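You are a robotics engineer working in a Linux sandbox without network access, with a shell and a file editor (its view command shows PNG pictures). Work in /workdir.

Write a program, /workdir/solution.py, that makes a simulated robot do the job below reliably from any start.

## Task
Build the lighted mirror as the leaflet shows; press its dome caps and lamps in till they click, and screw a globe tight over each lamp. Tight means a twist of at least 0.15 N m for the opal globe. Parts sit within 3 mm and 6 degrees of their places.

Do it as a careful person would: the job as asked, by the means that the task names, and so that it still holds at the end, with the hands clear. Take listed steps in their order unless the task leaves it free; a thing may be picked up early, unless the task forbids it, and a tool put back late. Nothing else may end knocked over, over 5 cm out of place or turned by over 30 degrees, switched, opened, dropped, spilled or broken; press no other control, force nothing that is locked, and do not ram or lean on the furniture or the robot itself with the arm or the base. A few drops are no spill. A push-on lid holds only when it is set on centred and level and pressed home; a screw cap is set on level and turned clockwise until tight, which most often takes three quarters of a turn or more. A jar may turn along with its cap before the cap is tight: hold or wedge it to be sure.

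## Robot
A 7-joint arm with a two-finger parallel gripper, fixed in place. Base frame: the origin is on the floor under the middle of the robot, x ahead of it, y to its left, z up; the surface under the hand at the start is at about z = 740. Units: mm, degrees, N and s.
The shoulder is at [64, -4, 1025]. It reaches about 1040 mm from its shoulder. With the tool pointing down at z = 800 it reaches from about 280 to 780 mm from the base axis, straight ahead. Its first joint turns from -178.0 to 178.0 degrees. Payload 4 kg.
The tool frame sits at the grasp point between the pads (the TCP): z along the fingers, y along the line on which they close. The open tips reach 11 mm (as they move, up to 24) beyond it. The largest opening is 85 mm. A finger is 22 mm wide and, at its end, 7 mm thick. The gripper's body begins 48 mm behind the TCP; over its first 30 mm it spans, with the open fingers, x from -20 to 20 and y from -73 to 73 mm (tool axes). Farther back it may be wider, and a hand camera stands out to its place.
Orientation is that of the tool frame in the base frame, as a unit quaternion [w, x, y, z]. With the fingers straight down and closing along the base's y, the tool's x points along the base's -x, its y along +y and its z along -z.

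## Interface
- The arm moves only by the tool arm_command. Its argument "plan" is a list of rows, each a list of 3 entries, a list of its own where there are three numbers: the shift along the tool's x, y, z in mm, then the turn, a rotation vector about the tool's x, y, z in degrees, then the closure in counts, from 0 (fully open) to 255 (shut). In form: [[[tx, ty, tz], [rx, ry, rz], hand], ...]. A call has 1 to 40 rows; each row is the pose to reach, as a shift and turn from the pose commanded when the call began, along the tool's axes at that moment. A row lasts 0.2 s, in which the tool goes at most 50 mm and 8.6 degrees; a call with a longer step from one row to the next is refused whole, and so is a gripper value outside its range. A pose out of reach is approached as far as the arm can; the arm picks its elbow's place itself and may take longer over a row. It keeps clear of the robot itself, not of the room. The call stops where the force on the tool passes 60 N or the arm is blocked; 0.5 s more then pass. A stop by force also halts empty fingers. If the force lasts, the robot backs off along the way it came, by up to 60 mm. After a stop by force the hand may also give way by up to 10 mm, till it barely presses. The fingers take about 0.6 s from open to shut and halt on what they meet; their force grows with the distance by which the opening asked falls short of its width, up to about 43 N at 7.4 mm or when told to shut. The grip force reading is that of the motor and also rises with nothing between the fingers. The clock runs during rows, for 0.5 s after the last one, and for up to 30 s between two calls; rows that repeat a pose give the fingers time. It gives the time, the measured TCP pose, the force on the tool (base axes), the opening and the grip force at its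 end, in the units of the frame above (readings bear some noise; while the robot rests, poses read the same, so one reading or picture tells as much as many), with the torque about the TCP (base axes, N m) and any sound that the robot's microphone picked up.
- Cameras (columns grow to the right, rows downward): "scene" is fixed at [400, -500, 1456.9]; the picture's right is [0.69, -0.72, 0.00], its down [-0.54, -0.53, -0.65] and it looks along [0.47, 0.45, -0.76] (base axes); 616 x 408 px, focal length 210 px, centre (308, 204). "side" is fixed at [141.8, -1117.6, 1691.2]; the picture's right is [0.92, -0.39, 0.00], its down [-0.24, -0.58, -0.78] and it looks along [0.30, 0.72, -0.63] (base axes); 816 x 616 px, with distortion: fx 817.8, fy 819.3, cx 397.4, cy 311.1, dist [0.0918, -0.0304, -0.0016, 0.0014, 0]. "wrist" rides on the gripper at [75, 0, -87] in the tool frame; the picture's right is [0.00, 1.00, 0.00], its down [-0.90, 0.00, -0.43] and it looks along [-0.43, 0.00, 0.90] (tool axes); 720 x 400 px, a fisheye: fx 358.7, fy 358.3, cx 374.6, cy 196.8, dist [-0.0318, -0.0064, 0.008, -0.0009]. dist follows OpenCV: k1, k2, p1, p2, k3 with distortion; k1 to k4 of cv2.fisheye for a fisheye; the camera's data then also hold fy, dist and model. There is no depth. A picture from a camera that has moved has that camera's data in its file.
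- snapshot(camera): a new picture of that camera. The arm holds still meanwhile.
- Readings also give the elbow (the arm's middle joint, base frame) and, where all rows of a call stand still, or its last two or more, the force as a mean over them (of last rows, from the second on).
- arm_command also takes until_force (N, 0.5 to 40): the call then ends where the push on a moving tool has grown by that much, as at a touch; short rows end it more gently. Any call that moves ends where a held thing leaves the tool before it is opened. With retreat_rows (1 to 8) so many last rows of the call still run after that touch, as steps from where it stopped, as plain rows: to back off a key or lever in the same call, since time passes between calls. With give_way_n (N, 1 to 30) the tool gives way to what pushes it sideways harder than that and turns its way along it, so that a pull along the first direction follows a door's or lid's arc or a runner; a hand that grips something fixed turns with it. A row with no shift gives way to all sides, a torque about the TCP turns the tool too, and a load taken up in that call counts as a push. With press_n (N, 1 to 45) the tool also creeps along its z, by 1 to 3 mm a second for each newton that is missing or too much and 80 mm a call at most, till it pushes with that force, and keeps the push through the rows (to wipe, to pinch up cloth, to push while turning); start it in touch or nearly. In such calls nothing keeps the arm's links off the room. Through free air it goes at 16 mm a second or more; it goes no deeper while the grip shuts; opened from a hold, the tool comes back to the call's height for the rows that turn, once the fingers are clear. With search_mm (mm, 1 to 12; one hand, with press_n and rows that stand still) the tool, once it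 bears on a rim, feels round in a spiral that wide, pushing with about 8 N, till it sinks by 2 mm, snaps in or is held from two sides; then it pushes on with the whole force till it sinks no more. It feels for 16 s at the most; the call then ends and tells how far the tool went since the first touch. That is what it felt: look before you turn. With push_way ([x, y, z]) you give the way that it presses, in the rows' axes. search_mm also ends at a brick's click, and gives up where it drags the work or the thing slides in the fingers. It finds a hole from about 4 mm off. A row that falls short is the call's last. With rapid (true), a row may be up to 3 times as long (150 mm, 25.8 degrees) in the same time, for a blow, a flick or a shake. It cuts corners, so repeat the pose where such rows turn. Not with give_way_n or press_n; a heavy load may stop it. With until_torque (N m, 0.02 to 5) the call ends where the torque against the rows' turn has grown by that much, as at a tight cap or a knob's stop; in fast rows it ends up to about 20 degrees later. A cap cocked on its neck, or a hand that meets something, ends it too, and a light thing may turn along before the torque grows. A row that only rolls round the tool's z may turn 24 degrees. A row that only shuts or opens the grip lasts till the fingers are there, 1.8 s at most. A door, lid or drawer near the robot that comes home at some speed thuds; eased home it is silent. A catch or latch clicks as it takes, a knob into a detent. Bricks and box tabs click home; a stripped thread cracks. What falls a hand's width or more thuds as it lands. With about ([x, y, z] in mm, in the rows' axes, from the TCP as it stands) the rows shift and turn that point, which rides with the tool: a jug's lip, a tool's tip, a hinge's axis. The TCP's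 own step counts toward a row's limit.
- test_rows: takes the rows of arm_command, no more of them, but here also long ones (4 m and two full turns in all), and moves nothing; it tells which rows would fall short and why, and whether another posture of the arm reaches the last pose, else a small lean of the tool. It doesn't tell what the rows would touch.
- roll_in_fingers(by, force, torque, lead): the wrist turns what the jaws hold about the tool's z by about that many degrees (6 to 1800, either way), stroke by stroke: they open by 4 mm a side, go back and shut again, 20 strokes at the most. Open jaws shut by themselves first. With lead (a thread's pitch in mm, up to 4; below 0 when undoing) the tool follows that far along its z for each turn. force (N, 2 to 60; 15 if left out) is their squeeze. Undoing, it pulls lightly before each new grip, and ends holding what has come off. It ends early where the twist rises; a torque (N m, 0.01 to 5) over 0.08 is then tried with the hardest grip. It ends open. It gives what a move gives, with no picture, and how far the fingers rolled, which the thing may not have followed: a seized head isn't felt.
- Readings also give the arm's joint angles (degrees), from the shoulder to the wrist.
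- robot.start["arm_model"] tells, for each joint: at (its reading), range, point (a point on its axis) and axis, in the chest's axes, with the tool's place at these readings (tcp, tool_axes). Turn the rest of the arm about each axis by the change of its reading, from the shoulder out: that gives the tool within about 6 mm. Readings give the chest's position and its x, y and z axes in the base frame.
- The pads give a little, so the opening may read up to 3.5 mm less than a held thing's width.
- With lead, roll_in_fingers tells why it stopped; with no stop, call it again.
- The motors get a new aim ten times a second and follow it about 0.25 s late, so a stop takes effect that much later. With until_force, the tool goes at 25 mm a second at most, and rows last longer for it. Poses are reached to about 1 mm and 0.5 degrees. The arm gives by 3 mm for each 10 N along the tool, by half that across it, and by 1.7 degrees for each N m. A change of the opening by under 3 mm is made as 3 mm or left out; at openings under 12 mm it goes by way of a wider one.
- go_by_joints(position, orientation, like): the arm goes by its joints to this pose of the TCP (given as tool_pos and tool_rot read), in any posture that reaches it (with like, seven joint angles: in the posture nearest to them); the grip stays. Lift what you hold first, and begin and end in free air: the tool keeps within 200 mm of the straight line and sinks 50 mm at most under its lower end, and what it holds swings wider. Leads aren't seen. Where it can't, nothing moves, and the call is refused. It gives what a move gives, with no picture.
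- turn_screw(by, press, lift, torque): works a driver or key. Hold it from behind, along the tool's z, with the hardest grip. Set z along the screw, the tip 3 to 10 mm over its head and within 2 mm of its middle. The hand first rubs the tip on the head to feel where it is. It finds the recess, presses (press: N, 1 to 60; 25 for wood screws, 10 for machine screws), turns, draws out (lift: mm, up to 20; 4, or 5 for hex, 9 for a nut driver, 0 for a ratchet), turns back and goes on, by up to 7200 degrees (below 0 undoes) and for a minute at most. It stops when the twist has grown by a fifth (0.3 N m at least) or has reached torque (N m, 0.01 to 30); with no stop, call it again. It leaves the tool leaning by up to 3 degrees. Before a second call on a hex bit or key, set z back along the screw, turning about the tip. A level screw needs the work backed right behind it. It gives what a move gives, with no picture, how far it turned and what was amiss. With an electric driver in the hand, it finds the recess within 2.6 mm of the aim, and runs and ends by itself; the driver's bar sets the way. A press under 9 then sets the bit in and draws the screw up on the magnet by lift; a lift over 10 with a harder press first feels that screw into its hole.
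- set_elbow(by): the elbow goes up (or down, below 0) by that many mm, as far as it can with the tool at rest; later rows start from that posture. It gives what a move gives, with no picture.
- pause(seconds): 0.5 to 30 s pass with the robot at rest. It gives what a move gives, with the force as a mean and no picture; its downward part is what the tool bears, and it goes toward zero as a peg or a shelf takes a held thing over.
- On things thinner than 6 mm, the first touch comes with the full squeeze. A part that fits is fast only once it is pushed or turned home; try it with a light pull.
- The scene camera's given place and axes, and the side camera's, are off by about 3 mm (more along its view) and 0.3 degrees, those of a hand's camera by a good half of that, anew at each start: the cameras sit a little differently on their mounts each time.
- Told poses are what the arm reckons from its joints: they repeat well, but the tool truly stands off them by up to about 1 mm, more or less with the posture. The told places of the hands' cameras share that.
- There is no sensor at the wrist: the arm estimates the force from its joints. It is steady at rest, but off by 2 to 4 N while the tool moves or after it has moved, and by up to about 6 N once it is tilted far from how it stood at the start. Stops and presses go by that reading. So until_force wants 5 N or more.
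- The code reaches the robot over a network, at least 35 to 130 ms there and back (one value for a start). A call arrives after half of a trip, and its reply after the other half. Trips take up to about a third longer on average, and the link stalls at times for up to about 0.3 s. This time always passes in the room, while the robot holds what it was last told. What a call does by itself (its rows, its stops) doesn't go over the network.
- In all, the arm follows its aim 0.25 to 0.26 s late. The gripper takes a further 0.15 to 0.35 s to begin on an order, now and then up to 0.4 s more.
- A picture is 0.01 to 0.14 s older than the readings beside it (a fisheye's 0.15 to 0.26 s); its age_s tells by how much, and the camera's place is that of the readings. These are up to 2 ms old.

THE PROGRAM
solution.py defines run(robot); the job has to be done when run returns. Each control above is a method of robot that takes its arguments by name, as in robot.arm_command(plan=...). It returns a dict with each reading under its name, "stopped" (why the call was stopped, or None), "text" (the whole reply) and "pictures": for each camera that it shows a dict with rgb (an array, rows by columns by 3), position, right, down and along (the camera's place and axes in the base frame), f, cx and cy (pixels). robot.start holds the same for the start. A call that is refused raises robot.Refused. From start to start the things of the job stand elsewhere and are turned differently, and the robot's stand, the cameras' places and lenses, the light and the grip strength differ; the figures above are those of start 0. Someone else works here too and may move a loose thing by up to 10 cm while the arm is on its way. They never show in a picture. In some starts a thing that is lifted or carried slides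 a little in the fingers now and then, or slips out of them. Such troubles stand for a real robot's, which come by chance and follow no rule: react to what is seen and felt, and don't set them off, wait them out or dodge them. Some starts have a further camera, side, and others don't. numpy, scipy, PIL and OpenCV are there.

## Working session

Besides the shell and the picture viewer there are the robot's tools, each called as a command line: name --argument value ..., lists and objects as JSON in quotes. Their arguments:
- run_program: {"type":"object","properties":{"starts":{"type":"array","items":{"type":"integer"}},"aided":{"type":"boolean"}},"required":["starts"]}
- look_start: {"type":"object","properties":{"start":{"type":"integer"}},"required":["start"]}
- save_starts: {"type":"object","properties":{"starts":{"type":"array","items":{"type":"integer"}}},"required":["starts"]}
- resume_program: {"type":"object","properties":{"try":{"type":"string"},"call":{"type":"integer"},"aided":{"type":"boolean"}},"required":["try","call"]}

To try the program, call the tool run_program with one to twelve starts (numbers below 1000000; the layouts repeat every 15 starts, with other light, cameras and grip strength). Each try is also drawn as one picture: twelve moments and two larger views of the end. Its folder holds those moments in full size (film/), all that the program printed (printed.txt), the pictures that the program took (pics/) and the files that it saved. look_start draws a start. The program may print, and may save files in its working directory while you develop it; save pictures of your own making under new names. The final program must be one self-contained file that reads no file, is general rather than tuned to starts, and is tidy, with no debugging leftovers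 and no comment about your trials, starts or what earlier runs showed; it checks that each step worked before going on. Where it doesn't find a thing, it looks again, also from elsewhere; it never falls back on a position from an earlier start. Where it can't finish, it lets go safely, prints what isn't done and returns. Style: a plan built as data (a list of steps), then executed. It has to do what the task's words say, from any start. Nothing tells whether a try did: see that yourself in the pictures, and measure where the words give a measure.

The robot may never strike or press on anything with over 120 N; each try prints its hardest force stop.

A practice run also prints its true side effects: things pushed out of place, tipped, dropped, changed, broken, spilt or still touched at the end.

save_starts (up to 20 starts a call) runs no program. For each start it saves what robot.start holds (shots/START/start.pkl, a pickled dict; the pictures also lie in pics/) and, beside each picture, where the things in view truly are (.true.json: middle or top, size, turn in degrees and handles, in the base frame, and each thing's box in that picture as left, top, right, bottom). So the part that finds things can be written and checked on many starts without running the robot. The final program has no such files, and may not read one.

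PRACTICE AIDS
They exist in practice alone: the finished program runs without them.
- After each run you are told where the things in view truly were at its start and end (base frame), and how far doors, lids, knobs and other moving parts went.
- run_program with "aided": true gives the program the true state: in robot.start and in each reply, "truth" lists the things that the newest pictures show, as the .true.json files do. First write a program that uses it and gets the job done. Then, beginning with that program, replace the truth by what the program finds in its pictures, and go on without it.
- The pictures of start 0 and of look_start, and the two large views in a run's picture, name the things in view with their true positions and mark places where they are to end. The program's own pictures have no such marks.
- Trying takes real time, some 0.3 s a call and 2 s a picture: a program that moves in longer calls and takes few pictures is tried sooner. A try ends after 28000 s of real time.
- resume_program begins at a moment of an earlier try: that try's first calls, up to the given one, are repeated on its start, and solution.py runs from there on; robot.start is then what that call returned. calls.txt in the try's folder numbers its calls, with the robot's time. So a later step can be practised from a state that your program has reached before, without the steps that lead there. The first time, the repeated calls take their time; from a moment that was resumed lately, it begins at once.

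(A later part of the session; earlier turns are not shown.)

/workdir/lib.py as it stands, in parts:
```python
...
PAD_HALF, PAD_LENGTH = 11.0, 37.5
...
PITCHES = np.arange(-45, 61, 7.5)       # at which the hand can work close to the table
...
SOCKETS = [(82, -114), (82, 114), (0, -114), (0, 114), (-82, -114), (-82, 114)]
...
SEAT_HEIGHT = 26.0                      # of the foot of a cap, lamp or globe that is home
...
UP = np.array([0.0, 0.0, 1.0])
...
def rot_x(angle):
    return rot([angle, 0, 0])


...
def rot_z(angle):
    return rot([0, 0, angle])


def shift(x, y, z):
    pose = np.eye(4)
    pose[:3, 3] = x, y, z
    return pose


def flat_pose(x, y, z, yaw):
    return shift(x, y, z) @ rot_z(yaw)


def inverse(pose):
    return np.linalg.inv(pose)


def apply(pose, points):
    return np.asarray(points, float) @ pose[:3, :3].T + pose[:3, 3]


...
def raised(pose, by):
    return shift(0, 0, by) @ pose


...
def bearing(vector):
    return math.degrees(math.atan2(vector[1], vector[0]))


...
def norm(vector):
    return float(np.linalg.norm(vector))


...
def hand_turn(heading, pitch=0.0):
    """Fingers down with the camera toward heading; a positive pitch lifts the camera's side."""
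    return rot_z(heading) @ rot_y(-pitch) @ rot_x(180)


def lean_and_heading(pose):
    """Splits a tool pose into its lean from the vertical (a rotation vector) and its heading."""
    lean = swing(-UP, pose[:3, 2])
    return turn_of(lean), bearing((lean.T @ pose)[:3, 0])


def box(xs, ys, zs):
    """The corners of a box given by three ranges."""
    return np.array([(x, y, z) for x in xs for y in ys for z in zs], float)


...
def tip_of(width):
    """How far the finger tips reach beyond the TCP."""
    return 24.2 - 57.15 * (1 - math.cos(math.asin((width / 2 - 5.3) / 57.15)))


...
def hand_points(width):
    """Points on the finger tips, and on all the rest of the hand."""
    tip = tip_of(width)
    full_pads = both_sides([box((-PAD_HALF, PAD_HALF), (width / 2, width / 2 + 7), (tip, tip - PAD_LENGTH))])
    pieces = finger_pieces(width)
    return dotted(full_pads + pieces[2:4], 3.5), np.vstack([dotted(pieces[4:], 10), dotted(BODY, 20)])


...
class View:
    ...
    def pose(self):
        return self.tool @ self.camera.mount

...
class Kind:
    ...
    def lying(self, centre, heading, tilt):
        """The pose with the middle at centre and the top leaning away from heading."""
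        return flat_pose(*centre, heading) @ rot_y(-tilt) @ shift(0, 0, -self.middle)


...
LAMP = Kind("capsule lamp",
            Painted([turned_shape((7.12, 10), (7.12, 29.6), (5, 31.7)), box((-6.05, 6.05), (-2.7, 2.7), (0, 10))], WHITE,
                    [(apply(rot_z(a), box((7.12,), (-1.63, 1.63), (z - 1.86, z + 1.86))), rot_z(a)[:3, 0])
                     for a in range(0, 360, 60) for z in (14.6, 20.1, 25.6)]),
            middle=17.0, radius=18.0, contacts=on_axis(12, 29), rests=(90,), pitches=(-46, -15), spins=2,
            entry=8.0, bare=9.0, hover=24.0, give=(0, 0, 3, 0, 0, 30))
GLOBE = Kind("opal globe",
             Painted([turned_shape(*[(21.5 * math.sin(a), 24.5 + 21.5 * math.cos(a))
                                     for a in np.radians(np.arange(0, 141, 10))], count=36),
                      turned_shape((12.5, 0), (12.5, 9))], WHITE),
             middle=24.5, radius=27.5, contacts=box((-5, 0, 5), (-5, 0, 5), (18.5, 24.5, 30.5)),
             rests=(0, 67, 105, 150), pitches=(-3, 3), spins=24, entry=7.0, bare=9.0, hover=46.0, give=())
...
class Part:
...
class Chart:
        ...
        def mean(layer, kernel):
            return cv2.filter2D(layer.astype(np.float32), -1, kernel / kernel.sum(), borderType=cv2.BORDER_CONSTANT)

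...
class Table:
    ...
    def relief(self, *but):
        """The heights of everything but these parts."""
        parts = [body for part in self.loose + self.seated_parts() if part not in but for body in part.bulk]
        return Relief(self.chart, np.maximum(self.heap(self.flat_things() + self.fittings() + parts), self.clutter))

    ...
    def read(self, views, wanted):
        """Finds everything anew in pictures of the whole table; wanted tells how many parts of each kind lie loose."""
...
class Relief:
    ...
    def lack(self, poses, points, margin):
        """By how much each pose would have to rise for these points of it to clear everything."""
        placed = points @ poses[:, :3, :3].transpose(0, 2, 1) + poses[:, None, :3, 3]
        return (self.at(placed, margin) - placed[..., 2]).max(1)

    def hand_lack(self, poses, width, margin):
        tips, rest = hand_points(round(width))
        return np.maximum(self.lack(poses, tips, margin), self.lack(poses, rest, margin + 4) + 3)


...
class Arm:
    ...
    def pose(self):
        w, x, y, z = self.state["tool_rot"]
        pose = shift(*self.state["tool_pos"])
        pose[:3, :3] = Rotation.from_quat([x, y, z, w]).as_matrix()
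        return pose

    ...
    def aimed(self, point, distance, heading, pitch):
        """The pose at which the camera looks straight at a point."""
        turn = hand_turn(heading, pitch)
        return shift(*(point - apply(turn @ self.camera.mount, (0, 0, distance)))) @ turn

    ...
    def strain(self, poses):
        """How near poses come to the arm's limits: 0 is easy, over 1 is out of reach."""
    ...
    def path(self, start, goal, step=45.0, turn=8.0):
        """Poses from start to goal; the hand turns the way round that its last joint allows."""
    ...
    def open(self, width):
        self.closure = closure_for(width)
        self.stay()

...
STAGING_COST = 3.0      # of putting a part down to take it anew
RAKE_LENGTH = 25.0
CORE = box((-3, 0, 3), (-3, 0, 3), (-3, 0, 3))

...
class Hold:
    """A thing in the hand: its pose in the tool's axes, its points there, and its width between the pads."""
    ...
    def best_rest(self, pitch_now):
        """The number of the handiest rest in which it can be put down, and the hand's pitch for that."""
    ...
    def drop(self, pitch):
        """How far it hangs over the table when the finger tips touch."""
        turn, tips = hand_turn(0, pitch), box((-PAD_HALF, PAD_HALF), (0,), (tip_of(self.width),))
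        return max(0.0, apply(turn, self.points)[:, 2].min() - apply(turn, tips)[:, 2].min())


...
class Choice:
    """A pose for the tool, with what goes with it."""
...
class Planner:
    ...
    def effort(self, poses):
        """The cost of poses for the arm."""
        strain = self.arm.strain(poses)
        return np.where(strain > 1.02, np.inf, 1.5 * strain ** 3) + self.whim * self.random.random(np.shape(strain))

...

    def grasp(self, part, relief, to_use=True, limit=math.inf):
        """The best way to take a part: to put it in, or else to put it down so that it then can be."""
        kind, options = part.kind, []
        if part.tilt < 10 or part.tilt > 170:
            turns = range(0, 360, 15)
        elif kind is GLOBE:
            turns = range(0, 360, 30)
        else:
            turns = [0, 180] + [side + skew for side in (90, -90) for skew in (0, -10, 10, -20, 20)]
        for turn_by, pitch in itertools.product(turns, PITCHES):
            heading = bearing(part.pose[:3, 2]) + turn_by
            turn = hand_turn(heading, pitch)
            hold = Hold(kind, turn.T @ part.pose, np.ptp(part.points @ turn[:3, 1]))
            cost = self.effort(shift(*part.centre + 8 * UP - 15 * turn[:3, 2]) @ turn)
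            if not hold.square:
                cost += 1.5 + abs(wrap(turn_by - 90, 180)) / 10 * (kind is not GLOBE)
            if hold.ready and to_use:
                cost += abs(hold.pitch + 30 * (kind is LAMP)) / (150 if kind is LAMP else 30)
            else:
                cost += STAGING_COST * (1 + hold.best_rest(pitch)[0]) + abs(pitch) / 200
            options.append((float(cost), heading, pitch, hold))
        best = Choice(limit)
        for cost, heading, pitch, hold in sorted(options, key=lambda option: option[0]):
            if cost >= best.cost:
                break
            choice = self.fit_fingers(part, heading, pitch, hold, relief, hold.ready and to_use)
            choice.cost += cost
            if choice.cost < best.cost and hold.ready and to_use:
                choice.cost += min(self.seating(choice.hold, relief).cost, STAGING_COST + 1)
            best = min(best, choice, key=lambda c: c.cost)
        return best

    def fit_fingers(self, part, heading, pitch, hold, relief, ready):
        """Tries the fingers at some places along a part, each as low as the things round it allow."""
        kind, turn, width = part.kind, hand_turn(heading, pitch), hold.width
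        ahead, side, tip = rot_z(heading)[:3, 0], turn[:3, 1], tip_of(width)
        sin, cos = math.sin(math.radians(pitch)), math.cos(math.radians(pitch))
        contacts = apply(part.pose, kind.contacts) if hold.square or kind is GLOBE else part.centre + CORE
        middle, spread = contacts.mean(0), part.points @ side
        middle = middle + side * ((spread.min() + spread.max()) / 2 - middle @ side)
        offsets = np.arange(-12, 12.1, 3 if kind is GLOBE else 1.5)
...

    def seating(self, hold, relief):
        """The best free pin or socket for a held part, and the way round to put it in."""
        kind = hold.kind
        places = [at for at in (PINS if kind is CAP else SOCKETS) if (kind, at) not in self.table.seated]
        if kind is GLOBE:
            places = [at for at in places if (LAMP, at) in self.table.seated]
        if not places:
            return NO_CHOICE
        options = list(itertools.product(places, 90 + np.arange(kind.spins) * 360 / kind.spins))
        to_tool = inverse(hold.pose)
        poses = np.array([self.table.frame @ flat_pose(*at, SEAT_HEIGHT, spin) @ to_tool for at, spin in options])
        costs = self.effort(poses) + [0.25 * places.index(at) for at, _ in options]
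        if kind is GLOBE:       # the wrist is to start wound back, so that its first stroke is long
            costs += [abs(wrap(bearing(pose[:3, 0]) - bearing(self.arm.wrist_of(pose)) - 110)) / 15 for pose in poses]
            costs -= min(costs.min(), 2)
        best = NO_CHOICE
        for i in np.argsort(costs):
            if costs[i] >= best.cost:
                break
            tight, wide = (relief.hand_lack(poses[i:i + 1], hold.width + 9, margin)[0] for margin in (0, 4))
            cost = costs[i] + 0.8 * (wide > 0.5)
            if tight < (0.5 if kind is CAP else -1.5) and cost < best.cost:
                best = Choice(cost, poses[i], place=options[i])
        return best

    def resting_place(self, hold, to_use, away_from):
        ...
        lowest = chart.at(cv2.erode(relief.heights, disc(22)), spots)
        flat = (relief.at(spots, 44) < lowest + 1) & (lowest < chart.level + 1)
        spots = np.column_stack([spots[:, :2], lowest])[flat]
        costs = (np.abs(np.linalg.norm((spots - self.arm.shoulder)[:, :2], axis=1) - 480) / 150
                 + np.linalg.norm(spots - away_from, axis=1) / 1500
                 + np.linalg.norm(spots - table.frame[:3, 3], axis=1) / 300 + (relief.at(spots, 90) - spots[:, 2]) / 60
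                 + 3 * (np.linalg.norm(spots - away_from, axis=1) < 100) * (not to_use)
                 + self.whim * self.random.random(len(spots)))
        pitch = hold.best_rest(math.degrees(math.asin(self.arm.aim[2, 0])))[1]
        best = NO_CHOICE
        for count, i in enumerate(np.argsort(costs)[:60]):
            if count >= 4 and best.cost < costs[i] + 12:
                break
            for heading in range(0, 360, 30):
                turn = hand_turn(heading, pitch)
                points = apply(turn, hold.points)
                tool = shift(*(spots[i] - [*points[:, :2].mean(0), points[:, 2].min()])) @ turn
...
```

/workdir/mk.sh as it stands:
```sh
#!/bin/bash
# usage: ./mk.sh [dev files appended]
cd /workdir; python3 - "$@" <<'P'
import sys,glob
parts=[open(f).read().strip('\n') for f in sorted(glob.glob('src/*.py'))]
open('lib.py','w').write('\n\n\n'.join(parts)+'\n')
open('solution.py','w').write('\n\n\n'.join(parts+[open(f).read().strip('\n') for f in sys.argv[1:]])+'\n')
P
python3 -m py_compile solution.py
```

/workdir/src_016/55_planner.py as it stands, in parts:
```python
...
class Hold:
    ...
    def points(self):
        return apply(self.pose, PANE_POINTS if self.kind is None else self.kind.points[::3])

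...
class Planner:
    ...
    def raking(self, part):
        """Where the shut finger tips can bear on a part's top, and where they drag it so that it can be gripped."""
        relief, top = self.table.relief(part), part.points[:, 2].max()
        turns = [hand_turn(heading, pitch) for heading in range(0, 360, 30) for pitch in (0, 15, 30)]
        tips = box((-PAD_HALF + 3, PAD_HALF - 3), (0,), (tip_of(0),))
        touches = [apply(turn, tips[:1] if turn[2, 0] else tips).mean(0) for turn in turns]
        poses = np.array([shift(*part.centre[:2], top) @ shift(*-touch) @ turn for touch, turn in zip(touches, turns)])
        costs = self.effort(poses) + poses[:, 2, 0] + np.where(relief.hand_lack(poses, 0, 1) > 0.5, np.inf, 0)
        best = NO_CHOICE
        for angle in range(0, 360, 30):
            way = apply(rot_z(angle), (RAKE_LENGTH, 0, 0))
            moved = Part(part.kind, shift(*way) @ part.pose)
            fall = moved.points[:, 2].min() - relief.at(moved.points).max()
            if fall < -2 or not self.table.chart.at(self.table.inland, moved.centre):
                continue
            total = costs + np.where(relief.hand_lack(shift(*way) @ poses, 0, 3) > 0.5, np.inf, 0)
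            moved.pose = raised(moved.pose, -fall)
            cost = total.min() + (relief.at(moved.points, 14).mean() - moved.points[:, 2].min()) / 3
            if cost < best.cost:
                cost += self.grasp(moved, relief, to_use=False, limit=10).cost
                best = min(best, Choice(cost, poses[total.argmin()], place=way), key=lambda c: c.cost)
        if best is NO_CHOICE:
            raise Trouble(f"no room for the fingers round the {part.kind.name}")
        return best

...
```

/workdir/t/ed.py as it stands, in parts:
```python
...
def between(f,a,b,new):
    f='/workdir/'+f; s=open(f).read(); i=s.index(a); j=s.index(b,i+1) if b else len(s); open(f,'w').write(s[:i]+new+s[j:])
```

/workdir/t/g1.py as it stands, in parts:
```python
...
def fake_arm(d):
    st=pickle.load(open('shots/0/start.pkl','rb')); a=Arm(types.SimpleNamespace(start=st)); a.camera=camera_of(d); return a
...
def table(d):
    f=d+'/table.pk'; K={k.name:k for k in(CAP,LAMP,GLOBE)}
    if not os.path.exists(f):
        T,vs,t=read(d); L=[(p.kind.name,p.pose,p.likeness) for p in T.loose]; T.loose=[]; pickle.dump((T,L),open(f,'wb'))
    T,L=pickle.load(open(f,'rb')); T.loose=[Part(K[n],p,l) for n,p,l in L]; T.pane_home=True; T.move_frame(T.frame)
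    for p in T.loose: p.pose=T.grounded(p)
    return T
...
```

```bash
cd /workdir && grep -n "===\|!!!\|^= " runs/021_start42/log.txt | tail -45 | cut -c1-220; echo; grep -n "===\|!!!\|^= " runs/021_start44/log.txt | tail -30 | cut -c1-220; cat t/devjob.py t/dev.py
```

```text
1137:= twist 216
1139:= twist 65
1147:= twist 222
1149:= twist 26
1156:= twist 10
1158:= twist 5
1161:=== STEP screw_on opal globe call 963
1166:= inspected opal globe [238.7 230.4  22.6] tilt 61.7 like 1.00 dTRUE [157.7 116.  -26.4] tilt 0 yaw 178.0
1167:= grasp inf False
1168:!!! TROUBLE no room for the fingers round the opal globe
1199:= frame fit 0.68 [-1.18  1.39  0.  ] [-0.07  0.02 -0.13] dTRUE [ -0.2   1.4 -17. ] tilt 0 yaw -90.0
1200:= table [598.8  47.4 740. ] [('dome cap', 0, 0), ('capsule lamp', 0, 0), ('opal globe', 1, 1)] [] mount [ 77.67  -0.38 -90.26] weak []
1205:= inspected opal globe [239.6 229.2  21.5] tilt 116.9 like 0.92 dTRUE [158.  116.  -27.5] tilt 0 yaw 178.0
1206:= grasp inf False
1207:!!! TROUBLE no room for the fingers round the opal globe
1235:= frame fit 0.77 [-0.17 -0.06  0.84] [ 0.27  0.19 -0.01] dTRUE [  0.8  -0.1 -16.2] tilt 0 yaw -90.0
1236:= table [599.8  45.9 740. ] [('dome cap', 0, 0), ('capsule lamp', 0, 0), ('opal globe', 1, 1)] [] mount [ 77.67  -0.38 -90.26] weak []
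1241:= inspected opal globe [239.3 229.4  22.5] tilt 61.9 like 0.99 dTRUE [158.1 115.3 -26.5] tilt 0 yaw 178.0
1242:= grasp inf False
1243:!!! TROUBLE no room for the fingers round the opal globe
1273:= frame fit 0.48 [0.32 0.43 0.33] [ 0.23  0.01 -0.04] dTRUE [  1.3   0.4 -16.7] tilt 0 yaw -90.0
1274:= table [600.3  46.4 740. ] [('dome cap', 0, 0), ('capsule lamp', 0, 0), ('opal globe', 1, 1)] [] mount [ 77.67  -0.38 -90.26] weak []
1279:= inspected opal globe [237.6 228.7  24.7] tilt 0.0 like 0.92 dTRUE [157.  115.  -24.3] tilt 0 yaw 178.0
1280:= grasp inf False
1281:!!! TROUBLE no room for the fingers round the opal globe
1310:= frame fit 0.62 [0.79 1.27 0.21] [ 0.16 -0.14 -0.08] dTRUE [  1.8   1.3 -16.8] tilt 0 yaw -90.0
1311:= table [600.8  47.3 740. ] [('dome cap', 0, 0), ('capsule lamp', 0, 0), ('opal globe', 1, 1)] [] mount [ 77.67  -0.38 -90.26] weak []
1317:= inspected opal globe [237.2 229.2  24.5] tilt 0.0 like 0.85 dTRUE [157.3 116.1 -24.5] tilt 0 yaw 178.0
1318:= grasp inf False
1319:!!! TROUBLE no room for the fingers round the opal globe
1346:= frame fit 0.63 [-0.2  -0.63  0.  ] [ 0.2  -0.08  0.08] dTRUE [  0.8   1.4 -17. ] tilt 0 yaw -90.0
1347:= table [599.8  47.4 740. ] [('dome cap', 0, 0), ('capsule lamp', 0, 0), ('opal globe', 1, 1)] [] mount [ 77.67  -0.38 -90.26] weak []
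1352:= inspected opal globe [240.6 227.8  24.5] tilt 0.0 like 0.94 dTRUE [159.1 115.5 -24.5] tilt 0 yaw 178.0
1353:= grasp inf False
1354:!!! TROUBLE no room for the fingers round the opal globe
1385:= frame fit 0.69 [-0.22 -0.08  0.4 ] [ 0.51  0.1  -0.05] dTRUE [  0.8  -0.1 -16.6] tilt 0 yaw -90.0
1386:= table [599.8  45.9 740. ] [('dome cap', 0, 0), ('capsule lamp', 0, 0), ('opal globe', 1, 1)] [] mount [ 77.67  -0.38 -90.26] weak []
1392:= inspected opal globe [238.8 230.7  24.5] tilt 0.0 like 0.96 dTRUE [157.8 116.4 -24.5] tilt 0 yaw 178.0
1393:= grasp inf False
1394:!!! TROUBLE no room for the fingers round the opal globe
1422:= frame fit 0.73 [-0.96  0.61 -0.61] [ 0.11 -0.09 -0.08] dTRUE [  0.    0.6 -17.6] tilt 0 yaw -90.0
1423:= table [599.   46.6 740. ] [('dome cap', 0, 0), ('capsule lamp', 0, 0), ('opal globe', 1, 1)] [] mount [ 77.67  -0.38 -90.26] weak []
1429:= inspected opal globe [241.5 229.9  21.4] tilt 95.6 like 0.86 dTRUE [159.9 116.2 -27.6] tilt 0 yaw 178.0
1430:= grasp inf False
1431:!!! TROUBLE no room for the fingers round the opal globe

1234:= table [ 595.7 -102.8  740. ] [('dome cap', 0, 0), ('capsule lamp', 0, 0), ('opal globe', 1, 1)] [] mount [ 74.6    0.22 -86.07] weak []
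1239:= inspected opal globe [228.4 214.7  22.5] tilt 62.1 like 0.99 dTRUE [-1.3 -0.4  1.5] tilt 67 yaw 26.0
1240:= grasp inf False
1241:!!! TROUBLE no room for the fingers round the opal globe
1269:= frame fit 0.75 [-0.1   1.1  -0.27] [-0.05 -0.11 -0.5 ] dTRUE [  2.    0.1 -17.3] tilt 0 yaw -93.0
1270:= table [ 596.  -102.9  740. ] [('dome cap', 0, 0), ('capsule lamp', 0, 0), ('opal globe', 1, 1)] [] mount [ 74.6    0.22 -86.07] weak []
1275:= inspected opal globe [228.9 214.8  22.6] tilt 61.9 like 0.99 dTRUE [-0.4 -0.5  1.6] tilt 67 yaw 26.0
1276:= grasp inf False
1277:!!! TROUBLE no room for the fingers round the opal globe
1283:!!! #1103 test would fall short: row 3 (row 3: joint 6 at its end (1 is at the shoulder); short by 8.0 mm and 0.0 degrees; another posture of the arm reaches the last pose)
1310:= frame fit 0.68 [-0.41 -0.8  -0.03] [ 0.1  -0.07 -0.67] dTRUE [  1.7   0.2 -17. ] tilt 0 yaw -93.0
1311:= table [ 595.7 -102.8  740. ] [('dome cap', 0, 0), ('capsule lamp', 0, 0), ('opal globe', 1, 1)] [] mount [ 74.6    0.22 -86.07] weak []
1317:= inspected opal globe [227.8 215.8  22.4] tilt 62.6 like 1.00 dTRUE [-1.2  0.   1.4] tilt 67 yaw 26.0
1318:= grasp inf False
1319:!!! TROUBLE no room for the fingers round the opal globe
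1349:= frame fit 0.58 [-0.19 -1.63 -0.86] [ 0.02 -0.13 -0.49] dTRUE [  1.8  -0.6 -17.9] tilt 0 yaw -93.0
1350:= table [ 595.8 -103.6  740. ] [('dome cap', 0, 0), ('capsule lamp', 0, 0), ('opal globe', 1, 1)] [] mount [ 74.6    0.22 -86.07] weak []
1355:= inspected opal globe [228.4 215.7  22.5] tilt 62.2 like 0.99 dTRUE [-1.1 -0.2  1.5] tilt 67 yaw 26.0
1356:= grasp inf False
1357:!!! TROUBLE no room for the fingers round the opal globe
1386:= frame fit 0.77 [-0.08 -0.44 -0.16] [ 0.21  0.14 -0.45] dTRUE [  2.    0.6 -17.2] tilt 0 yaw -93.0
1387:= table [ 596.  -102.4  740. ] [('dome cap', 0, 0), ('capsule lamp', 0, 0), ('opal globe', 1, 1)] [] mount [ 74.6    0.22 -86.07] weak []
1393:= inspected opal globe [226.9 215.6  29.7] tilt 154.5 like 0.93 dTRUE [-2.6  1.1  8.7] tilt 67 yaw 26.0
1394:= grasp inf False
1395:!!! TROUBLE no room for the fingers round the opal globe
1422:= frame fit 0.53 [0.01 1.35 0.89] [-0.65  0.02 -0.08] dTRUE [  2.2   2.3 -16.1] tilt 0 yaw -93.0
1423:= table [ 596.2 -100.7  740. ] [('dome cap', 0, 0), ('capsule lamp', 0, 0), ('opal globe', 1, 1)] [] mount [ 74.6    0.22 -86.07] weak []
1429:= inspected opal globe [230.9 211.5  24.5] tilt 0.0 like 0.91 dTRUE [0.1 0.1 3.5] tilt 67 yaw 26.0
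1430:= grasp inf False
1431:!!! TROUBLE no room for the fingers round the opal globe
import sys,traceback,inspect as _insp
_run=run
B=None
def loc(p): return apply(inverse(B.table.frame),p).round(1)
def truth_near(c,name=''):
    ts=[t for t in (B.arm.robot.truth or []) if name in t['name']]
    if not ts: return ''
    t=min(ts,key=lambda t:norm(t['centre']-c)); return 'dTRUE %s tilt %s yaw %s'%((c-t['centre']).round(1),t['tilt'],t['yaw'])
def hook(owner,name,after=None,before=None):
    f=getattr(owner,name) if owner is not None else globals()[name]
    static=owner is not None and isinstance(_insp.getattr_static(owner,name),staticmethod)
    def g(*a,**k):
        if before: before(*a,**k)
        r=f(*a,**k)
        if after: after(r,*a,**k)
        return r
    if owner is None: globals()[name]=g
    else: setattr(owner,name,staticmethod(g) if static else g)
def _init(r,s,robot):
    global B; B=s
def dpart(p): return '%s %s tilt %.1f like %.2f %s'%(p.kind.name,loc(p.centre),p.tilt,p.likeness,truth_near(p.centre,p.kind.name))
def dhold(h): return 'hold %s alpha %.1f skew %.1f roll %.1f'%(apply(h.pose,(0,0,h.kind.middle)).round(2),h.pitch,math.degrees(math.asin(h.pose[1,2])),wrap(math.degrees(math.atan2(h.pose[1,0],h.pose[1,1])),180))
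def dtool(t): return 'at %s head %d pitch %d'%(loc(t[:3,3]),wrap(bearing(t[:3,1])+90-bearing(B.table.frame[:3,0])),math.degrees(math.asin(t[2,0])))
def _read(r,T,views,wanted):
    log('= table',T.frame[:3,3].round(1),[(k.name,sum(p.kind is k for p in T.loose),n) for k,n in wanted.items()],[n for n in('pane','board','rack','leaflet') if getattr(T,n) is None],'mount',B.arm.camera.mount[:3,3].round(2),'weak',[(p.kind.name,loc(p.centre),round(p.likeness,2)) for p in T.loose if p.likeness<.7])
    pickle.dump(dict(vars(B.arm.camera)),open('cam.pk','wb'))
def tag(t):
    def f(s,*a,**k): s.arm.robot.tag=t
    return f
hook(Builder,'__init__',_init)
hook(Table,'read',_read)
hook(Builder,'find_frame',None,tag('first')); hook(Builder,'survey',None,tag('survey')); hook(Builder,'lay_pane',None,tag('pane'))
hook(Builder,'inspect',lambda r,s,p:(log('= inspected',dpart(p)),tag('hover')(s)),lambda s,p:tag('part %s %d %d %d'%(p.kind.name.split()[1],*p.centre))(s))
def held_truth(s):
    h=s.hold; T=s.arm.pose; c=apply(T@h.pose,(0,0,{CAP:7,LAMP:16,GLOBE:23}.get(h.kind,11)))
    ts=[t for t in (s.arm.robot.truth or []) if (h.kind.name if h.kind else 'pane') in t['name']]
    if not ts: return
    t=min(ts,key=lambda t:norm(t['centre']-c))
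    if norm(t['centre']-c)<30: log('= truth-hold in tool axes',((t['centre']-c)@T[:3,:3]).round(1),'tilt %s (mine %.1f) yaw %s (mine %.1f)'%(t['tilt'],angle_between((T@h.pose)[:3,2],UP),t['yaw'],bearing((T@h.pose)[:3,0])))
def _look(r,a):
    if B.hold is not None:
        held_truth(B)
        if B.hold.kind: pickle.dump((B.hold.kind.name,B.hold.pose,B.hold.width),open('h%04d.pk'%(a.robot.n),'wb'))
hook(Arm,'look',_look)
hook(Builder,'look_at_hold',lambda r,s:log('= held',dhold(s.hold)),lambda s:tag('held')(s))
hook(None,'refine',lambda r,v,p,side,slack:log('= refine',dpart(r),'moved',(r.centre-p.centre).round(1)))
def _grasp(r,s,part,relief,to_use=True,limit=0):
    if sys._getframe(2).f_code.co_name=='take': log('= grasp %.2f'%r.cost,r.tool is not None and '%s open %d %s %s'%(dtool(r.tool),r.opening,dhold(r.hold),r.hold.ready))
hook(Planner,'grasp',_grasp)
hook(Planner,'resting_place',lambda r,*a:log('= rest %.2f'%r.cost,dtool(r.tool)))
hook(Table,'fit_frame',lambda r,T,*a,**k:log('= frame fit %.2f'%r[1],(inverse(T.frame)@r[0])[:3,3].round(2),turn_of(inverse(T.frame)@r[0]).round(2),truth_near(r[0][:3,3],'frame')))
hook(Table,'fit_pane',lambda r,v,g,*a,**k:log('= pane fit %.2f'%r[1],(inverse(g)@r[0])[:3,3].round(2),turn_of(inverse(g)@r[0]).round(2),truth_near(r[0][:3,3],'pane')))
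hook(Builder,'present',lambda r,s:log('= present',r[0][1],dtool(r[2])))
hook(Arm,'lower',lambda r,s,g,*a,**k:log('= lowered %.1f'%r,(s.pose[:2,3]-g[:2,3]).round(1)))
hook(Planner,'raking',lambda r,*a:log('= rake %.2f'%r.cost,dtool(r.tool),r.place))
hook(Builder,'twist',lambda r,*a:log('= twist %.0f'%r))
hook(Builder,'carry_out',None,lambda s,a,k:log('=== STEP',a.__name__,k and k.name,'call',s.arm.robot.n))
def _trouble(s,*a):
    Exception.__init__(s,*a); log('!!! TROUBLE',*a)
Trouble.__init__=_trouble
def run(robot):
    robot=Spy(robot)
    try: _run(robot)
    except Exception: log(traceback.format_exc()); raise
import pickle, time
np.set_printoptions(precision=2,suppress=True,linewidth=200)
LOG=open('log.txt','w',buffering=1)
def log(*a): print(*a,file=LOG)
class Spy:
    """logs the calls and keeps the pictures"""
    def __init__(s,robot): s.r=robot; s.start=robot.start; s.Refused=robot.Refused; s.n=0; s.last=robot.start; s.t0=time.time(); s.tag=''; s.truth=robot.start.get('truth')
    def __getattr__(s,name):
        def f(**k):
            s.n+=1; t=time.time()
            try: o=getattr(s.r,name)(**k)
            except s.Refused as e: s.n-=1; log('REFUSED',name,e); raise
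            if name=='snapshot':
                p=dict(o['pictures'][k['camera']]); rgb=p.pop('rgb')
                cv2.imwrite('v%04d.png'%s.n,np.ascontiguousarray(rgb[:,:,::-1]))
                pickle.dump(dict(picture=p,truth=o.get('truth'),tag=s.tag,state={a:b for a,b in s.last.items() if a not in('pictures','truth')}),open('v%04d.pkl'%s.n,'wb'))
                s.truth=o.get('truth'); log('#%d snap %s'%(s.n,s.tag))
            elif name=='test_rows':
                if 'short' in o['text']: log('!!! #%d test'%s.n,o['text'])
            elif 'tool_pos' in o:
                s.last=o
                std=('time','tool_pos','tool_rot','force','wrist_torque','width','gripper_force','joint angles','elbow','chest','joints allow','mean force')
                extra=[l.replace("the force on the tool changed by as much as was asked; the commanded pose now lies on the row's line, as far along as the tool got",'TOUCH') for l in o['text'].split('\n') if not l.startswith(std)]
                log('#%d'%s.n,name[:4],len(k.get('plan',[])),{a:b for a,b in k.items() if a not in('plan','position','orientation','like','push_way')} or '','t',o['time'],'r%.0f'%(time.time()-s.t0),o['tool_pos'],'F',o['force'],'Tz',o['wrist_torque'][2],'w',o['width'],'j',[round(j) for j in o['joint angles']],*extra)
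            return o
        return f
CAM=shift(75.2,0,-87.5)@np.array([[0,-.9024,-.4309,0],[1,0,0,0],[0,-.4309,.9024,0],[0,0,0,1]])
def aimed(pt,dist,heading,pitch):
    R=hand_turn(heading,pitch); c=R@CAM
    return shift(*(np.array(pt,float)-dist*c[:3,2]-c[:3,3]))@R
```

```bash
cd /workdir && timeout 300 python3 -m t.m3 021_start44 | head -3
```

```text
021_start44 27.7 s [4, 6, 6]
   pane (array([  14.1, -266.6,   16. ]), array([-0. ,  0. ,  3.4]))   board (array([  15.6, -291.4,    0. ]), array([0. , 0. , 3.5]))   rack (array([-94. , 288.7,   0. ]), array([0. , 0. , 3.1]))   leaflet (array([171.1, -19.1,   0. ]), array([0., 0., 4.]))
   globe [ 73. 273.  34.] 1.00 tilt 0  90 
```

View /workdir/v/a.png

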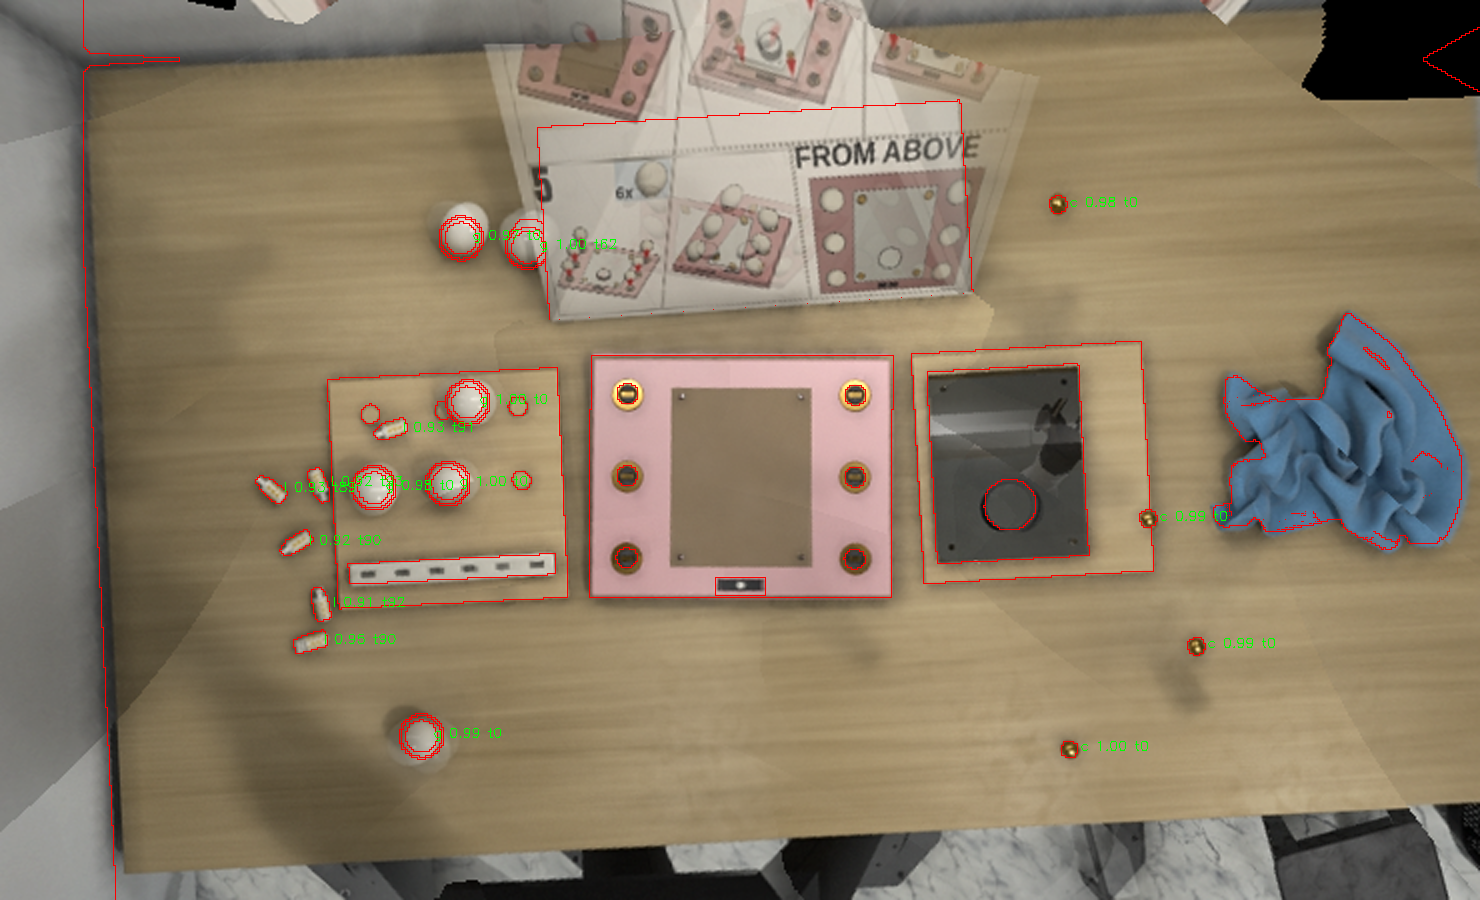

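```bash
cd /workdir && cp -r src src_021 && cat > /tmp/e1.py <<'E'
import sys; sys.path.insert(0,'/workdir')
from t.ed import *
between('src/55_planner.py','    def grasp(self, part','    def seating(','''    def grasp(self, part, relief, to_use=True, limit=math.inf):
        """The best way to take a part: to put it in, or else to put it down so that it then can be."""
        kind, heading = part.kind, bearing(part.pose[:3, 2])
        if kind is GLOBE or not 10 < part.tilt < 170:
            turns = range(0, 360, 15)
        else:
            turns = [0, 180] + [side + skew for side in (90, -90) for skew in (0, -10, 10, -20, 20)]
        hands = [hand_turn(heading + turn, pitch) for turn in turns for pitch in PITCHES]
        best = self.best_grasp(part, hands, relief, to_use, limit)
        if kind is GLOBE and math.isinf(best.cost):
            leaning = [hand @ rot_x(lean) for hand in hands for lean in (-24, -12, 12, 24)]
            best = self.best_grasp(part, leaning, relief, to_use, limit)
        return best

    def best_grasp(self, part, hands, relief, to_use, limit):
        """The best grasp with the hand turned in one of these ways."""
        kind, options = part.kind, []
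        efforts = self.effort(np.array([shift(*part.centre + 8 * UP - 15 * turn[:3, 2]) @ turn for turn in hands]))
        for turn, cost in zip(hands, efforts):
            hold = Hold(kind, turn.T @ part.pose, np.ptp(part.points @ turn[:3, 1]))
            if not hold.square:
                cost += 1.5 + math.degrees(math.asin(min(abs(hold.pose[1, 2]), 1))) / (90 if kind is GLOBE else 10)
            if hold.ready and to_use:
                cost += abs(hold.pitch + 30 * (kind is LAMP)) / (150 if kind is LAMP else 30)
            else:
                cost += STAGING_COST * (1 + hold.best_rest(pitch_of(turn))[0]) + abs(pitch_of(turn)) / 200
            options.append((cost, turn, hold))
        best = Choice(limit)
        for cost, turn, hold in sorted(options, key=lambda option: option[0]):
            if cost >= best.cost:
                break
            if kind is GLOBE:
                choice = self.fit_round(part, turn, hold.width, relief)
            else:
                choice = self.fit_fingers(part, turn, hold, relief, hold.ready and to_use)
            choice.cost += cost
            if choice.cost < best.cost and hold.ready and to_use:
                choice.cost += min(self.seating(choice.hold, relief).cost, STAGING_COST + 1)
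            best = min(best, choice, key=lambda c: c.cost)
        return best

    @staticmethod
    def fit_round(part, turn, width, relief):
        """Tries the fingers round a globe, from deep and wide to shallow and narrow."""
        across = (part.points - part.centre) @ turn[:3, 1]
        places = [(x, depth) for depth in (13, 10, 7) for x in (0, -4, 4)]
        poses = np.array([shift(*part.centre) @ turn @ shift(x, across.min() + width / 2, depth - tip_of(width))
                          for x, depth in places])
        costs = np.array([(13 - depth) / 8 + abs(x) / 12 for x, depth in places])
        costs[relief.lack(poses, hand_points(round(width))[0], 0) > -0.8] = np.inf
        best = Choice(math.inf)
        for gap, penalty in GAPS:
            if penalty + costs.min() >= best.cost:
                break
            tight, wide = (relief.hand_lack(poses, width + gap, margin) > -1.3 for margin in (2, 6))
            total = np.where(tight, np.inf, costs + penalty + wide)
            if total.min() < best.cost:
                tool = poses[total.argmin()]
                best = Choice(total.min(), tool, width + gap, Hold(GLOBE, inverse(tool) @ part.pose, width))
        return best

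    @staticmethod
    def fit_fingers(part, turn, hold, relief, ready):
        """Tries the fingers at some places along a cap or lamp, each as low as the things round it allow."""
        kind, width, pitch = part.kind, hold.width, pitch_of(turn)
        side, tip = turn[:3, 1], tip_of(width)
        ahead, sin, cos = np.cross(UP, side), math.sin(math.radians(pitch)), math.cos(math.radians(pitch))
        contacts = apply(part.pose, kind.contacts) if hold.square else part.centre + CORE
        middle, spread = contacts.mean(0), part.points @ side
        middle = middle + side * ((spread.min() + spread.max()) / 2 - middle @ side)
        poses = np.array([shift(*(middle + ahead * (11 * sin + offset) - 13 * cos * UP - tip * turn[:3, 2])) @ turn
                          for offset in np.arange(-12, 12.1, 1.5)])

        def grip_at(lifts):
            local = (contacts - (poses[:, :3, 3] + lifts[:, None] * UP)[:, None]) @ turn[:3, :3]
            depth = np.minimum(PAD_HALF - np.abs(local[..., 0]), tip - local[..., 2])
            return np.clip(depth, 0, 1).mean(1), np.clip(depth / 4, 0, 1).mean(1)

        axis, corners = part.pose[:3, 2], apply(turn, box((-PAD_HALF, PAD_HALF), (0,), (tip,)))
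        bare = (corners @ axis).min() + (poses[:, :3, 3] - part.pose[:3, 3]) @ axis
        lowest = np.maximum(relief.lack(poses, hand_points(round(width))[0], 0) + 0.8, 0)
        if ready and part.tilt < 10:
            lowest = np.maximum(lowest, kind.bare + 0.1 - bare)
        least = 0.4 if hold.square else 0.6
        best = Choice(math.inf)
        for gap, penalty in GAPS:
            if penalty >= best.cost or grip_at(lowest)[0].max() < least:
                break
            lifts, safe_lifts = (np.maximum(relief.hand_lack(poses, width + gap, margin) + 1.3, lowest)
                                 for margin in (2, 6))
            share, firm = grip_at(lifts)
            costs = np.where(share < least, np.inf, penalty + 1.5 * (1 - firm) + 2 * (share - grip_at(safe_lifts)[0]))
            costs[ready & (bare + lifts * axis[2] < kind.bare)] = np.inf
            for i in np.argsort(costs):
                if costs[i] >= best.cost:
                    break
                tool = raised(poses[i], lifts[i])
                held = Hold(kind, inverse(tool) @ part.pose, width)
                cost = costs[i] + (0 if ready else (held.drop(held.best_rest(pitch)[1]) / 4) ** 2)
                if cost < best.cost:
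                    best = Choice(cost, tool, width + gap, held)
        return best

''')
sub('src/55_planner.py',"RAKE_LENGTH = 25.0\n","GAPS = ((18, 0.0), (10, 0.2), (5, 0.6))     # how much wider than a part the fingers may open, and the cost of each\nRAKE_LENGTH = 25.0\n")
sub('src/55_planner.py',"hold.best_rest(math.degrees(math.asin(self.arm.aim[2, 0])))[1]","hold.best_rest(pitch_of(self.arm.aim))[1]")
sub('src/10_geometry.py','def lean_and_heading(pose):','''def pitch_of(tool):
    return math.degrees(math.asin(tool[2, 0]))


def lean_and_heading(pose):''')
E
python3 /tmp/e1.py && ./mk.sh && python3 -c "
from lib import *
t=hand_turn(30,20); print(t[:3,1], np.cross(UP,t[:3,1]), rot_z(30)[:3,0], pitch_of(t))" && (timeout 500 python3 -m t.g1 g 021_start44 016_start14 016_start10 016_start12 2>&1 | tail -40)
```

```text
[ 5.00000000e-01 -8.66025404e-01  1.15079156e-16] [ 0.8660254  0.5       -0.       ] [0.8660254 0.5       0.       ] 20.0
021_start44
globe [ 73. 273.  32.] t0 c 0.04 head 3 pitch 0 open 61 sq 1 alpha 0 rdy 1 in-tool [0.  0.  8.9] 0.2s 
globe [ -9. 293.  32.] t0 c 0.00 head 33 pitch 0 open 61 sq 1 alpha 0 rdy 1 in-tool [-0.  -0.   8.9] 0.2s 
globe [228. 215.  22.] t62 c 16.16 head -91 pitch 14 open 65 sq 0 alpha 8 rdy 0 in-tool [ 0.   1.9 14.3] 1.0s | rest 1.66 [-164. -234.   41.] 0.6s
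globe [-261.  318.   24.] t0 c 0.01 head -56 pitch 0 open 61 sq 1 alpha 0 rdy 1 in-tool [0.  0.  8.9] 0.1s 
globe [-13. 367.  32.] t0 c 0.00 head 33 pitch 0 open 61 sq 1 alpha 0 rdy 1 in-tool [ 0.  -0.   8.9] 0.1s 
globe [237. 281.  24.] t0 c 3.81 head -41 pitch 59 open 61 sq 1 alpha 59 rdy 0 in-tool [0.  0.  8.9] 0.2s | rest 2.91 [-164. -245.   29.] 0.3s
016_start14
globe [ 73. 273.  32.] t0 c 0.03 head 3 pitch 0 open 61 sq 1 alpha 0 rdy 1 in-tool [0.  0.  8.9] 0.1s 
globe [ -8. 293.  32.] t0 c 0.00 head 33 pitch 0 open 61 sq 1 alpha 0 rdy 1 in-tool [-0.   0.   8.9] 0.1s 
globe [-13. 367.  32.] t0 c 0.00 head 33 pitch 0 open 61 sq 1 alpha 0 rdy 1 in-tool [-0.   0.   8.9] 0.1s 
globe [-261.  318.   24.] t0 c 0.02 head -56 pitch 0 open 61 sq 1 alpha 0 rdy 1 in-tool [0.  0.  8.9] 0.1s 
globe [237. 281.  24.] t0 c 3.79 head -41 pitch 59 open 61 sq 1 alpha 59 rdy 0 in-tool [-0.   0.   8.9] 0.2s | rest 2.90 [-163. -248.   29.] 0.3s
globe [227. 213.  24.] t59 c 16.18 head 98 pitch -14 open 64 sq 0 alpha -25 rdy 0 in-tool [-4.  -1.5 14.4] 0.6s | rest 1.58 [-203. -250.   40.] 0.5s
016_start10
globe [-44. 466.  24.] t0 c 0.22 head 44 pitch 0 open 61 sq 1 alpha 0 rdy 1 in-tool [-0.   0.   8.9] 0.1s 
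globe [  5. 369.  32.] t0 c 0.06 head 29 pitch 0 open 61 sq 1 alpha 0 rdy 1 in-tool [ 0.  -0.   8.9] 0.1s 
globe [177. 267.  24.] t0 c 3.12 head 14 pitch 22 open 61 sq 1 alpha 22 rdy 0 in-tool [-0.  -0.   8.9] 0.0s | rest 1.75 [-160.  238.   33.] 0.3s
globe [237. 367.  24.] t0 c 3.24 head 44 pitch 44 open 61 sq 1 alpha 45 rdy 0 in-tool [ 0.  -0.   8.9] 0.0s | rest 2.84 [-197. -313.   31.] 0.3s
globe [  5. 295.  32.] t0 c 0.00 head 29 pitch 0 open 61 sq 1 alpha 0 rdy 1 in-tool [-0.  -0.   8.9] 0.0s 
globe [270. 226.  24.] t0 c 5.29 head -30 pitch 44 open 48 sq 1 alpha 45 rdy 0 in-tool [-0.   0.   8.9] 0.1s | rest 2.77 [-197. -313.   31.] 0.3s
016_start12
globe [-280.  364.   24.] t0 c 0.00 head 0 pitch 0 open 61 sq 1 alpha 0 rdy 1 in-tool [0.  0.  8.9] 0.1s 
globe [  5. 369.  32.] t0 c 0.34 head 29 pitch 0 open 61 sq 1 alpha 0 rdy 1 in-tool [ 0.  -0.   8.9] 0.1s 
globe [  5. 295.  32.] t0 c 0.02 head 29 pitch 0 open 61 sq 1 alpha 0 rdy 1 in-tool [-0.   0.   8.9] 0.1s 
globe [-238.  145.   24.] t0 c 0.09 head 0 pitch 0 open 61 sq 1 alpha 0 rdy 1 in-tool [0.  0.  8.9] 0.1s 
globe [ -0. 195.  32.] t0 c 0.00 head 44 pitch 0 open 61 sq 1 alpha 0 rdy 1 in-tool [-0.   0.   8.9] 0.1s 
globe [110. 227.  32.] t0 c 0.73 head 0 pitch 0 open 61 sq 1 alpha 0 rdy 1 in-tool [0.  0.  8.9] 0.1s 
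```

```bash
cd /workdir && python3 - <<'E'
import sys; sys.path.insert(0,'/workdir')
from t.ed import *
sub('src/55_planner.py',"turns = [hand_turn(heading, pitch) for heading in range(0, 360, 30) for pitch in (0, 15, 30)]","turns = [hand_turn(heading, pitch) for heading in range(0, 360, 15) for pitch in range(0, 61, 15)]")
E
./mk.sh; cat > t/g4.py <<'E'
from t.g1 import *
d='runs/'+sys.argv[1]; T=table(d); a=fake_arm(d); P=Planner(a,T); I=inverse(T.frame); rng=np.random.default_rng(1)
T.seated={(LAMP,at):flat_pose(*at,SEAT_HEIGHT,90) for at in SOCKETS}
for side in (1,-1):
  for x in (-25,0,30,60,90,120,150):
    row=[]
    for off in (22,30,45):
        c=apply(T.leaflet,(x,side*(210+off) if x>=0 else side*(150-off*2),21.5)); 
        for tilt in (0,67):
            h=rng.uniform(0,360); p=Part(GLOBE,GLOBE.lying(c,h,tilt)); T.loose=[p]; p.pose=raised(p.pose,740-p.points[:,2].min())
            g=P.grasp(p,T.relief(p)); s='%.0f'%g.cost
            if g.tool is None:
                try: s='r%.0f'%P.raking(p).cost
                except Trouble: s='--'
            row.append(s)
    print(side,x,'dist %.0f'%norm((c-a.shoulder)[:2]),row,flush=True)
E
timeout 550 python3 -m t.g4 021_start44
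```

```text
1 -25 dist 686 ['3', '5', '3', '5', '3', '14']
1 0 dist 715 ['1', '6', '1', '14', '1', '8']
1 30 dist 745 ['5', '17', '4', '15', '3', '7']
1 60 dist 775 ['15', '8', '6', '17', '3', '14']
1 90 dist 804 ['15', '17', '6', '9', '4', '14']
1 120 dist 834 ['r5', 'r11', '7', '17', '4', '5']
1 150 dist 864 ['r7', 'r12', '7', 'r11', '5', '15']
-1 -25 dist 710 ['1', '14', '1', '6', '1', '14']
-1 0 dist 809 ['4', '15', '4', '15', '3', '15']
-1 30 dist 835 ['16', '16', '15', '15', '5', '16']
-1 60 dist 862 ['r11', 'r11', '17', '17', '16', '9']
-1 90 dist 889 ['--', '--', '--', '--', 'r6', 'r11']
-1 120 dist 916 ['--', '--', '--', '--', 'r7', 'r12']
-1 150 dist 943 ['--', '--', '--', '--', '--', '--']
```

```bash
cd /workdir && cat > t/g5.py <<'E'
from t.g1 import *
import glob
for d in sorted(glob.glob('runs/016_*')+['runs/021_start30','runs/021_start35','runs/021_start37','runs/021_start39']):
    T=table(d); a=fake_arm(d); ch=T.chart; free=T.clutter<500
    i=(420-200)//2; ys=np.flatnonzero(free[i]); xs=np.flatnonzero(free[:,370+200])
    r=T.relief(); out=[]
    for dx,dy in ((0,0),(40,60),(70,-60),(20,110)):
        m=[]
        for row,(x,pitch) in enumerate(((-300,5),(-100,20),(140,40))):
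            for y in (400,130,-130,-400):
                point=apply(ch.origin,(x+dx,y+dy,0))
                poses=[a.aimed(point,400,bearing(point-a.shoulder),p) for p in range(pitch,70,5)]
                pose=next((p for p in poses if a.strain(p)<.7),poses[-1])
                m.append(next((g for g in (0,20,40,60,80,100) if r.hand_lack(pose[None],85,g)[0]>0),999))
        out.append(min(m))
    print(d,T.frame[:3,3].round(),round(bearing(T.frame[:3,0])),'y',ys.min()*2-740,ys.max()*2-740,'x',xs.max()*2-420,out,flush=True)
E
timeout 560 python3 -m t.g5
```

```text
runs/016_start1 [ 597. -107.  740.] 0 y -740 644 x 478 [999, 60, 999, 0]
runs/016_start10 [600.  -5. 740.] 0 y -740 638 x 478 [100, 40, 999, 0]
runs/016_start11 [569.  41. 740.] 2 y -740 644 x 478 [100, 40, 999, 20]
runs/016_start12 [601.  46. 740.] 0 y -740 638 x 478 [100, 40, 999, 0]
runs/016_start13 [ 564. -110.  740.] -1 y -740 644 x 478 [100, 40, 999, 0]
runs/016_start14 [ 597. -104.  740.] -3 y -740 634 x 478 [100, 40, 999, 0]
runs/016_start2 [600.  -4. 740.] 0 y -740 640 x 478 [100, 40, 999, 0]
runs/016_start3 [ 649. -151.  740.] 5 y -740 658 x 478 [999, 80, 999, 20]
runs/016_start4 [ 622. -196.  740.] -1 y -740 630 x 478 [999, 40, 999, 0]
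runs/016_start6 [595. -61. 740.] -2 y -740 644 x 478 [100, 40, 999, 0]
runs/016_start8 [600.  45. 740.] 0 y -740 636 x 478 [80, 20, 999, 0]
runs/021_start30 [ 619. -106.  740.] 0 y -740 638 x 478 [100, 40, 999, 0]
runs/021_start35 [ 434. -443.  740.] -44 y -740 642 x 478 [100, 40, 999, 0]
runs/021_start37 [ 568. -104.  740.] 0 y -740 634 x 478 [100, 40, 999, 0]
runs/021_start39 [602.  46. 740.] 0 y -740 638 x 478 [100, 40, 999, 0]
```

```bash
cd /workdir && python3 - <<'E'
import glob,re,numpy as np
F=[]
for d in sorted(glob.glob('runs/016_*')+glob.glob('runs/021_*')):
    L=open(d+'/log.txt').read().split('\n')
    for i,l in enumerate(L):
        m=re.match(r'#(\d+) arm_ (\d+)  t .* F \[(.*?)\]',l)
        if m and i+1<len(L) and 'snap' in L[i+1]:
            f=np.linalg.norm(eval(m[3])); F.append(f)
            if f>8.5: print(d,m[1],m[3],L[i+1])
print(len(F),np.percentile(F,[50,90,99,99.9]))
E
cat t/m11.py; timeout 500 python3 -m t.m11 021_start39,-2
```

```text
runs/016_start10 866 1.5, -7.1, 4.5 #867 snap survey
runs/016_start10 1057 0.7, -8.1, 3.5 #1058 snap survey
runs/016_start14 840 -1.9, -11.0, 6.2 #841 snap survey
runs/021_start32 527 -0.1, -10.1, 9.0 #528 snap survey
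runs/021_start39 550 1.5, 3.7, 16.8 #551 arm_ 3  t 878.4 r1470 [510.9, -50.6, 825.7] F [2.1, 2.8, 20.3] Tz -0.27 w 14.0 j [21, 43, -2, 116, 71, 51, 28] heard: snap
runs/021_start39 551 2.1, 2.8, 20.3 #552 snap held
runs/021_start40 922 -0.6, -7.0, 5.2 #923 snap survey
runs/021_start44 1101 -0.7, -10.7, 6.2 #1102 snap survey
5138 [2.05304616 3.49428104 5.02313258 8.83636788]
from t.m9 import *
ims=[]
for a in sys.argv[1:]:
    r,k=a.split(','); T,vs,w=later('runs/'+r,int(k)); T.read(vs,w); im=chart_image(T,vs)
    top=T.find_top(woodness(T.chart.mosaic(vs,0))); e=cv2.resize((top&~shrunk(top,1)).astype(np.uint8),None,fx=2,fy=2,interpolation=0)[::-1,::-1]; im[e>0]=(0,0,255)
    ims.append(cv2.resize(im,None,fx=.5,fy=.5,interpolation=cv2.INTER_AREA))
    print(r,k,[(p.kind.name[-4:],apply(inverse(T.frame),p.centre).round().tolist(),round(p.likeness,2)) for p in T.loose if p.likeness<.9 or p.kind is not GLOBE or len(T.loose)==1])
sheet(ims,2,'v/a.png')
021_start39 -2 [('lamp', [1.0, -716.0, 6.0], 0.95), ('lamp', [6.0, 383.0, 15.0], 0.75)]
```

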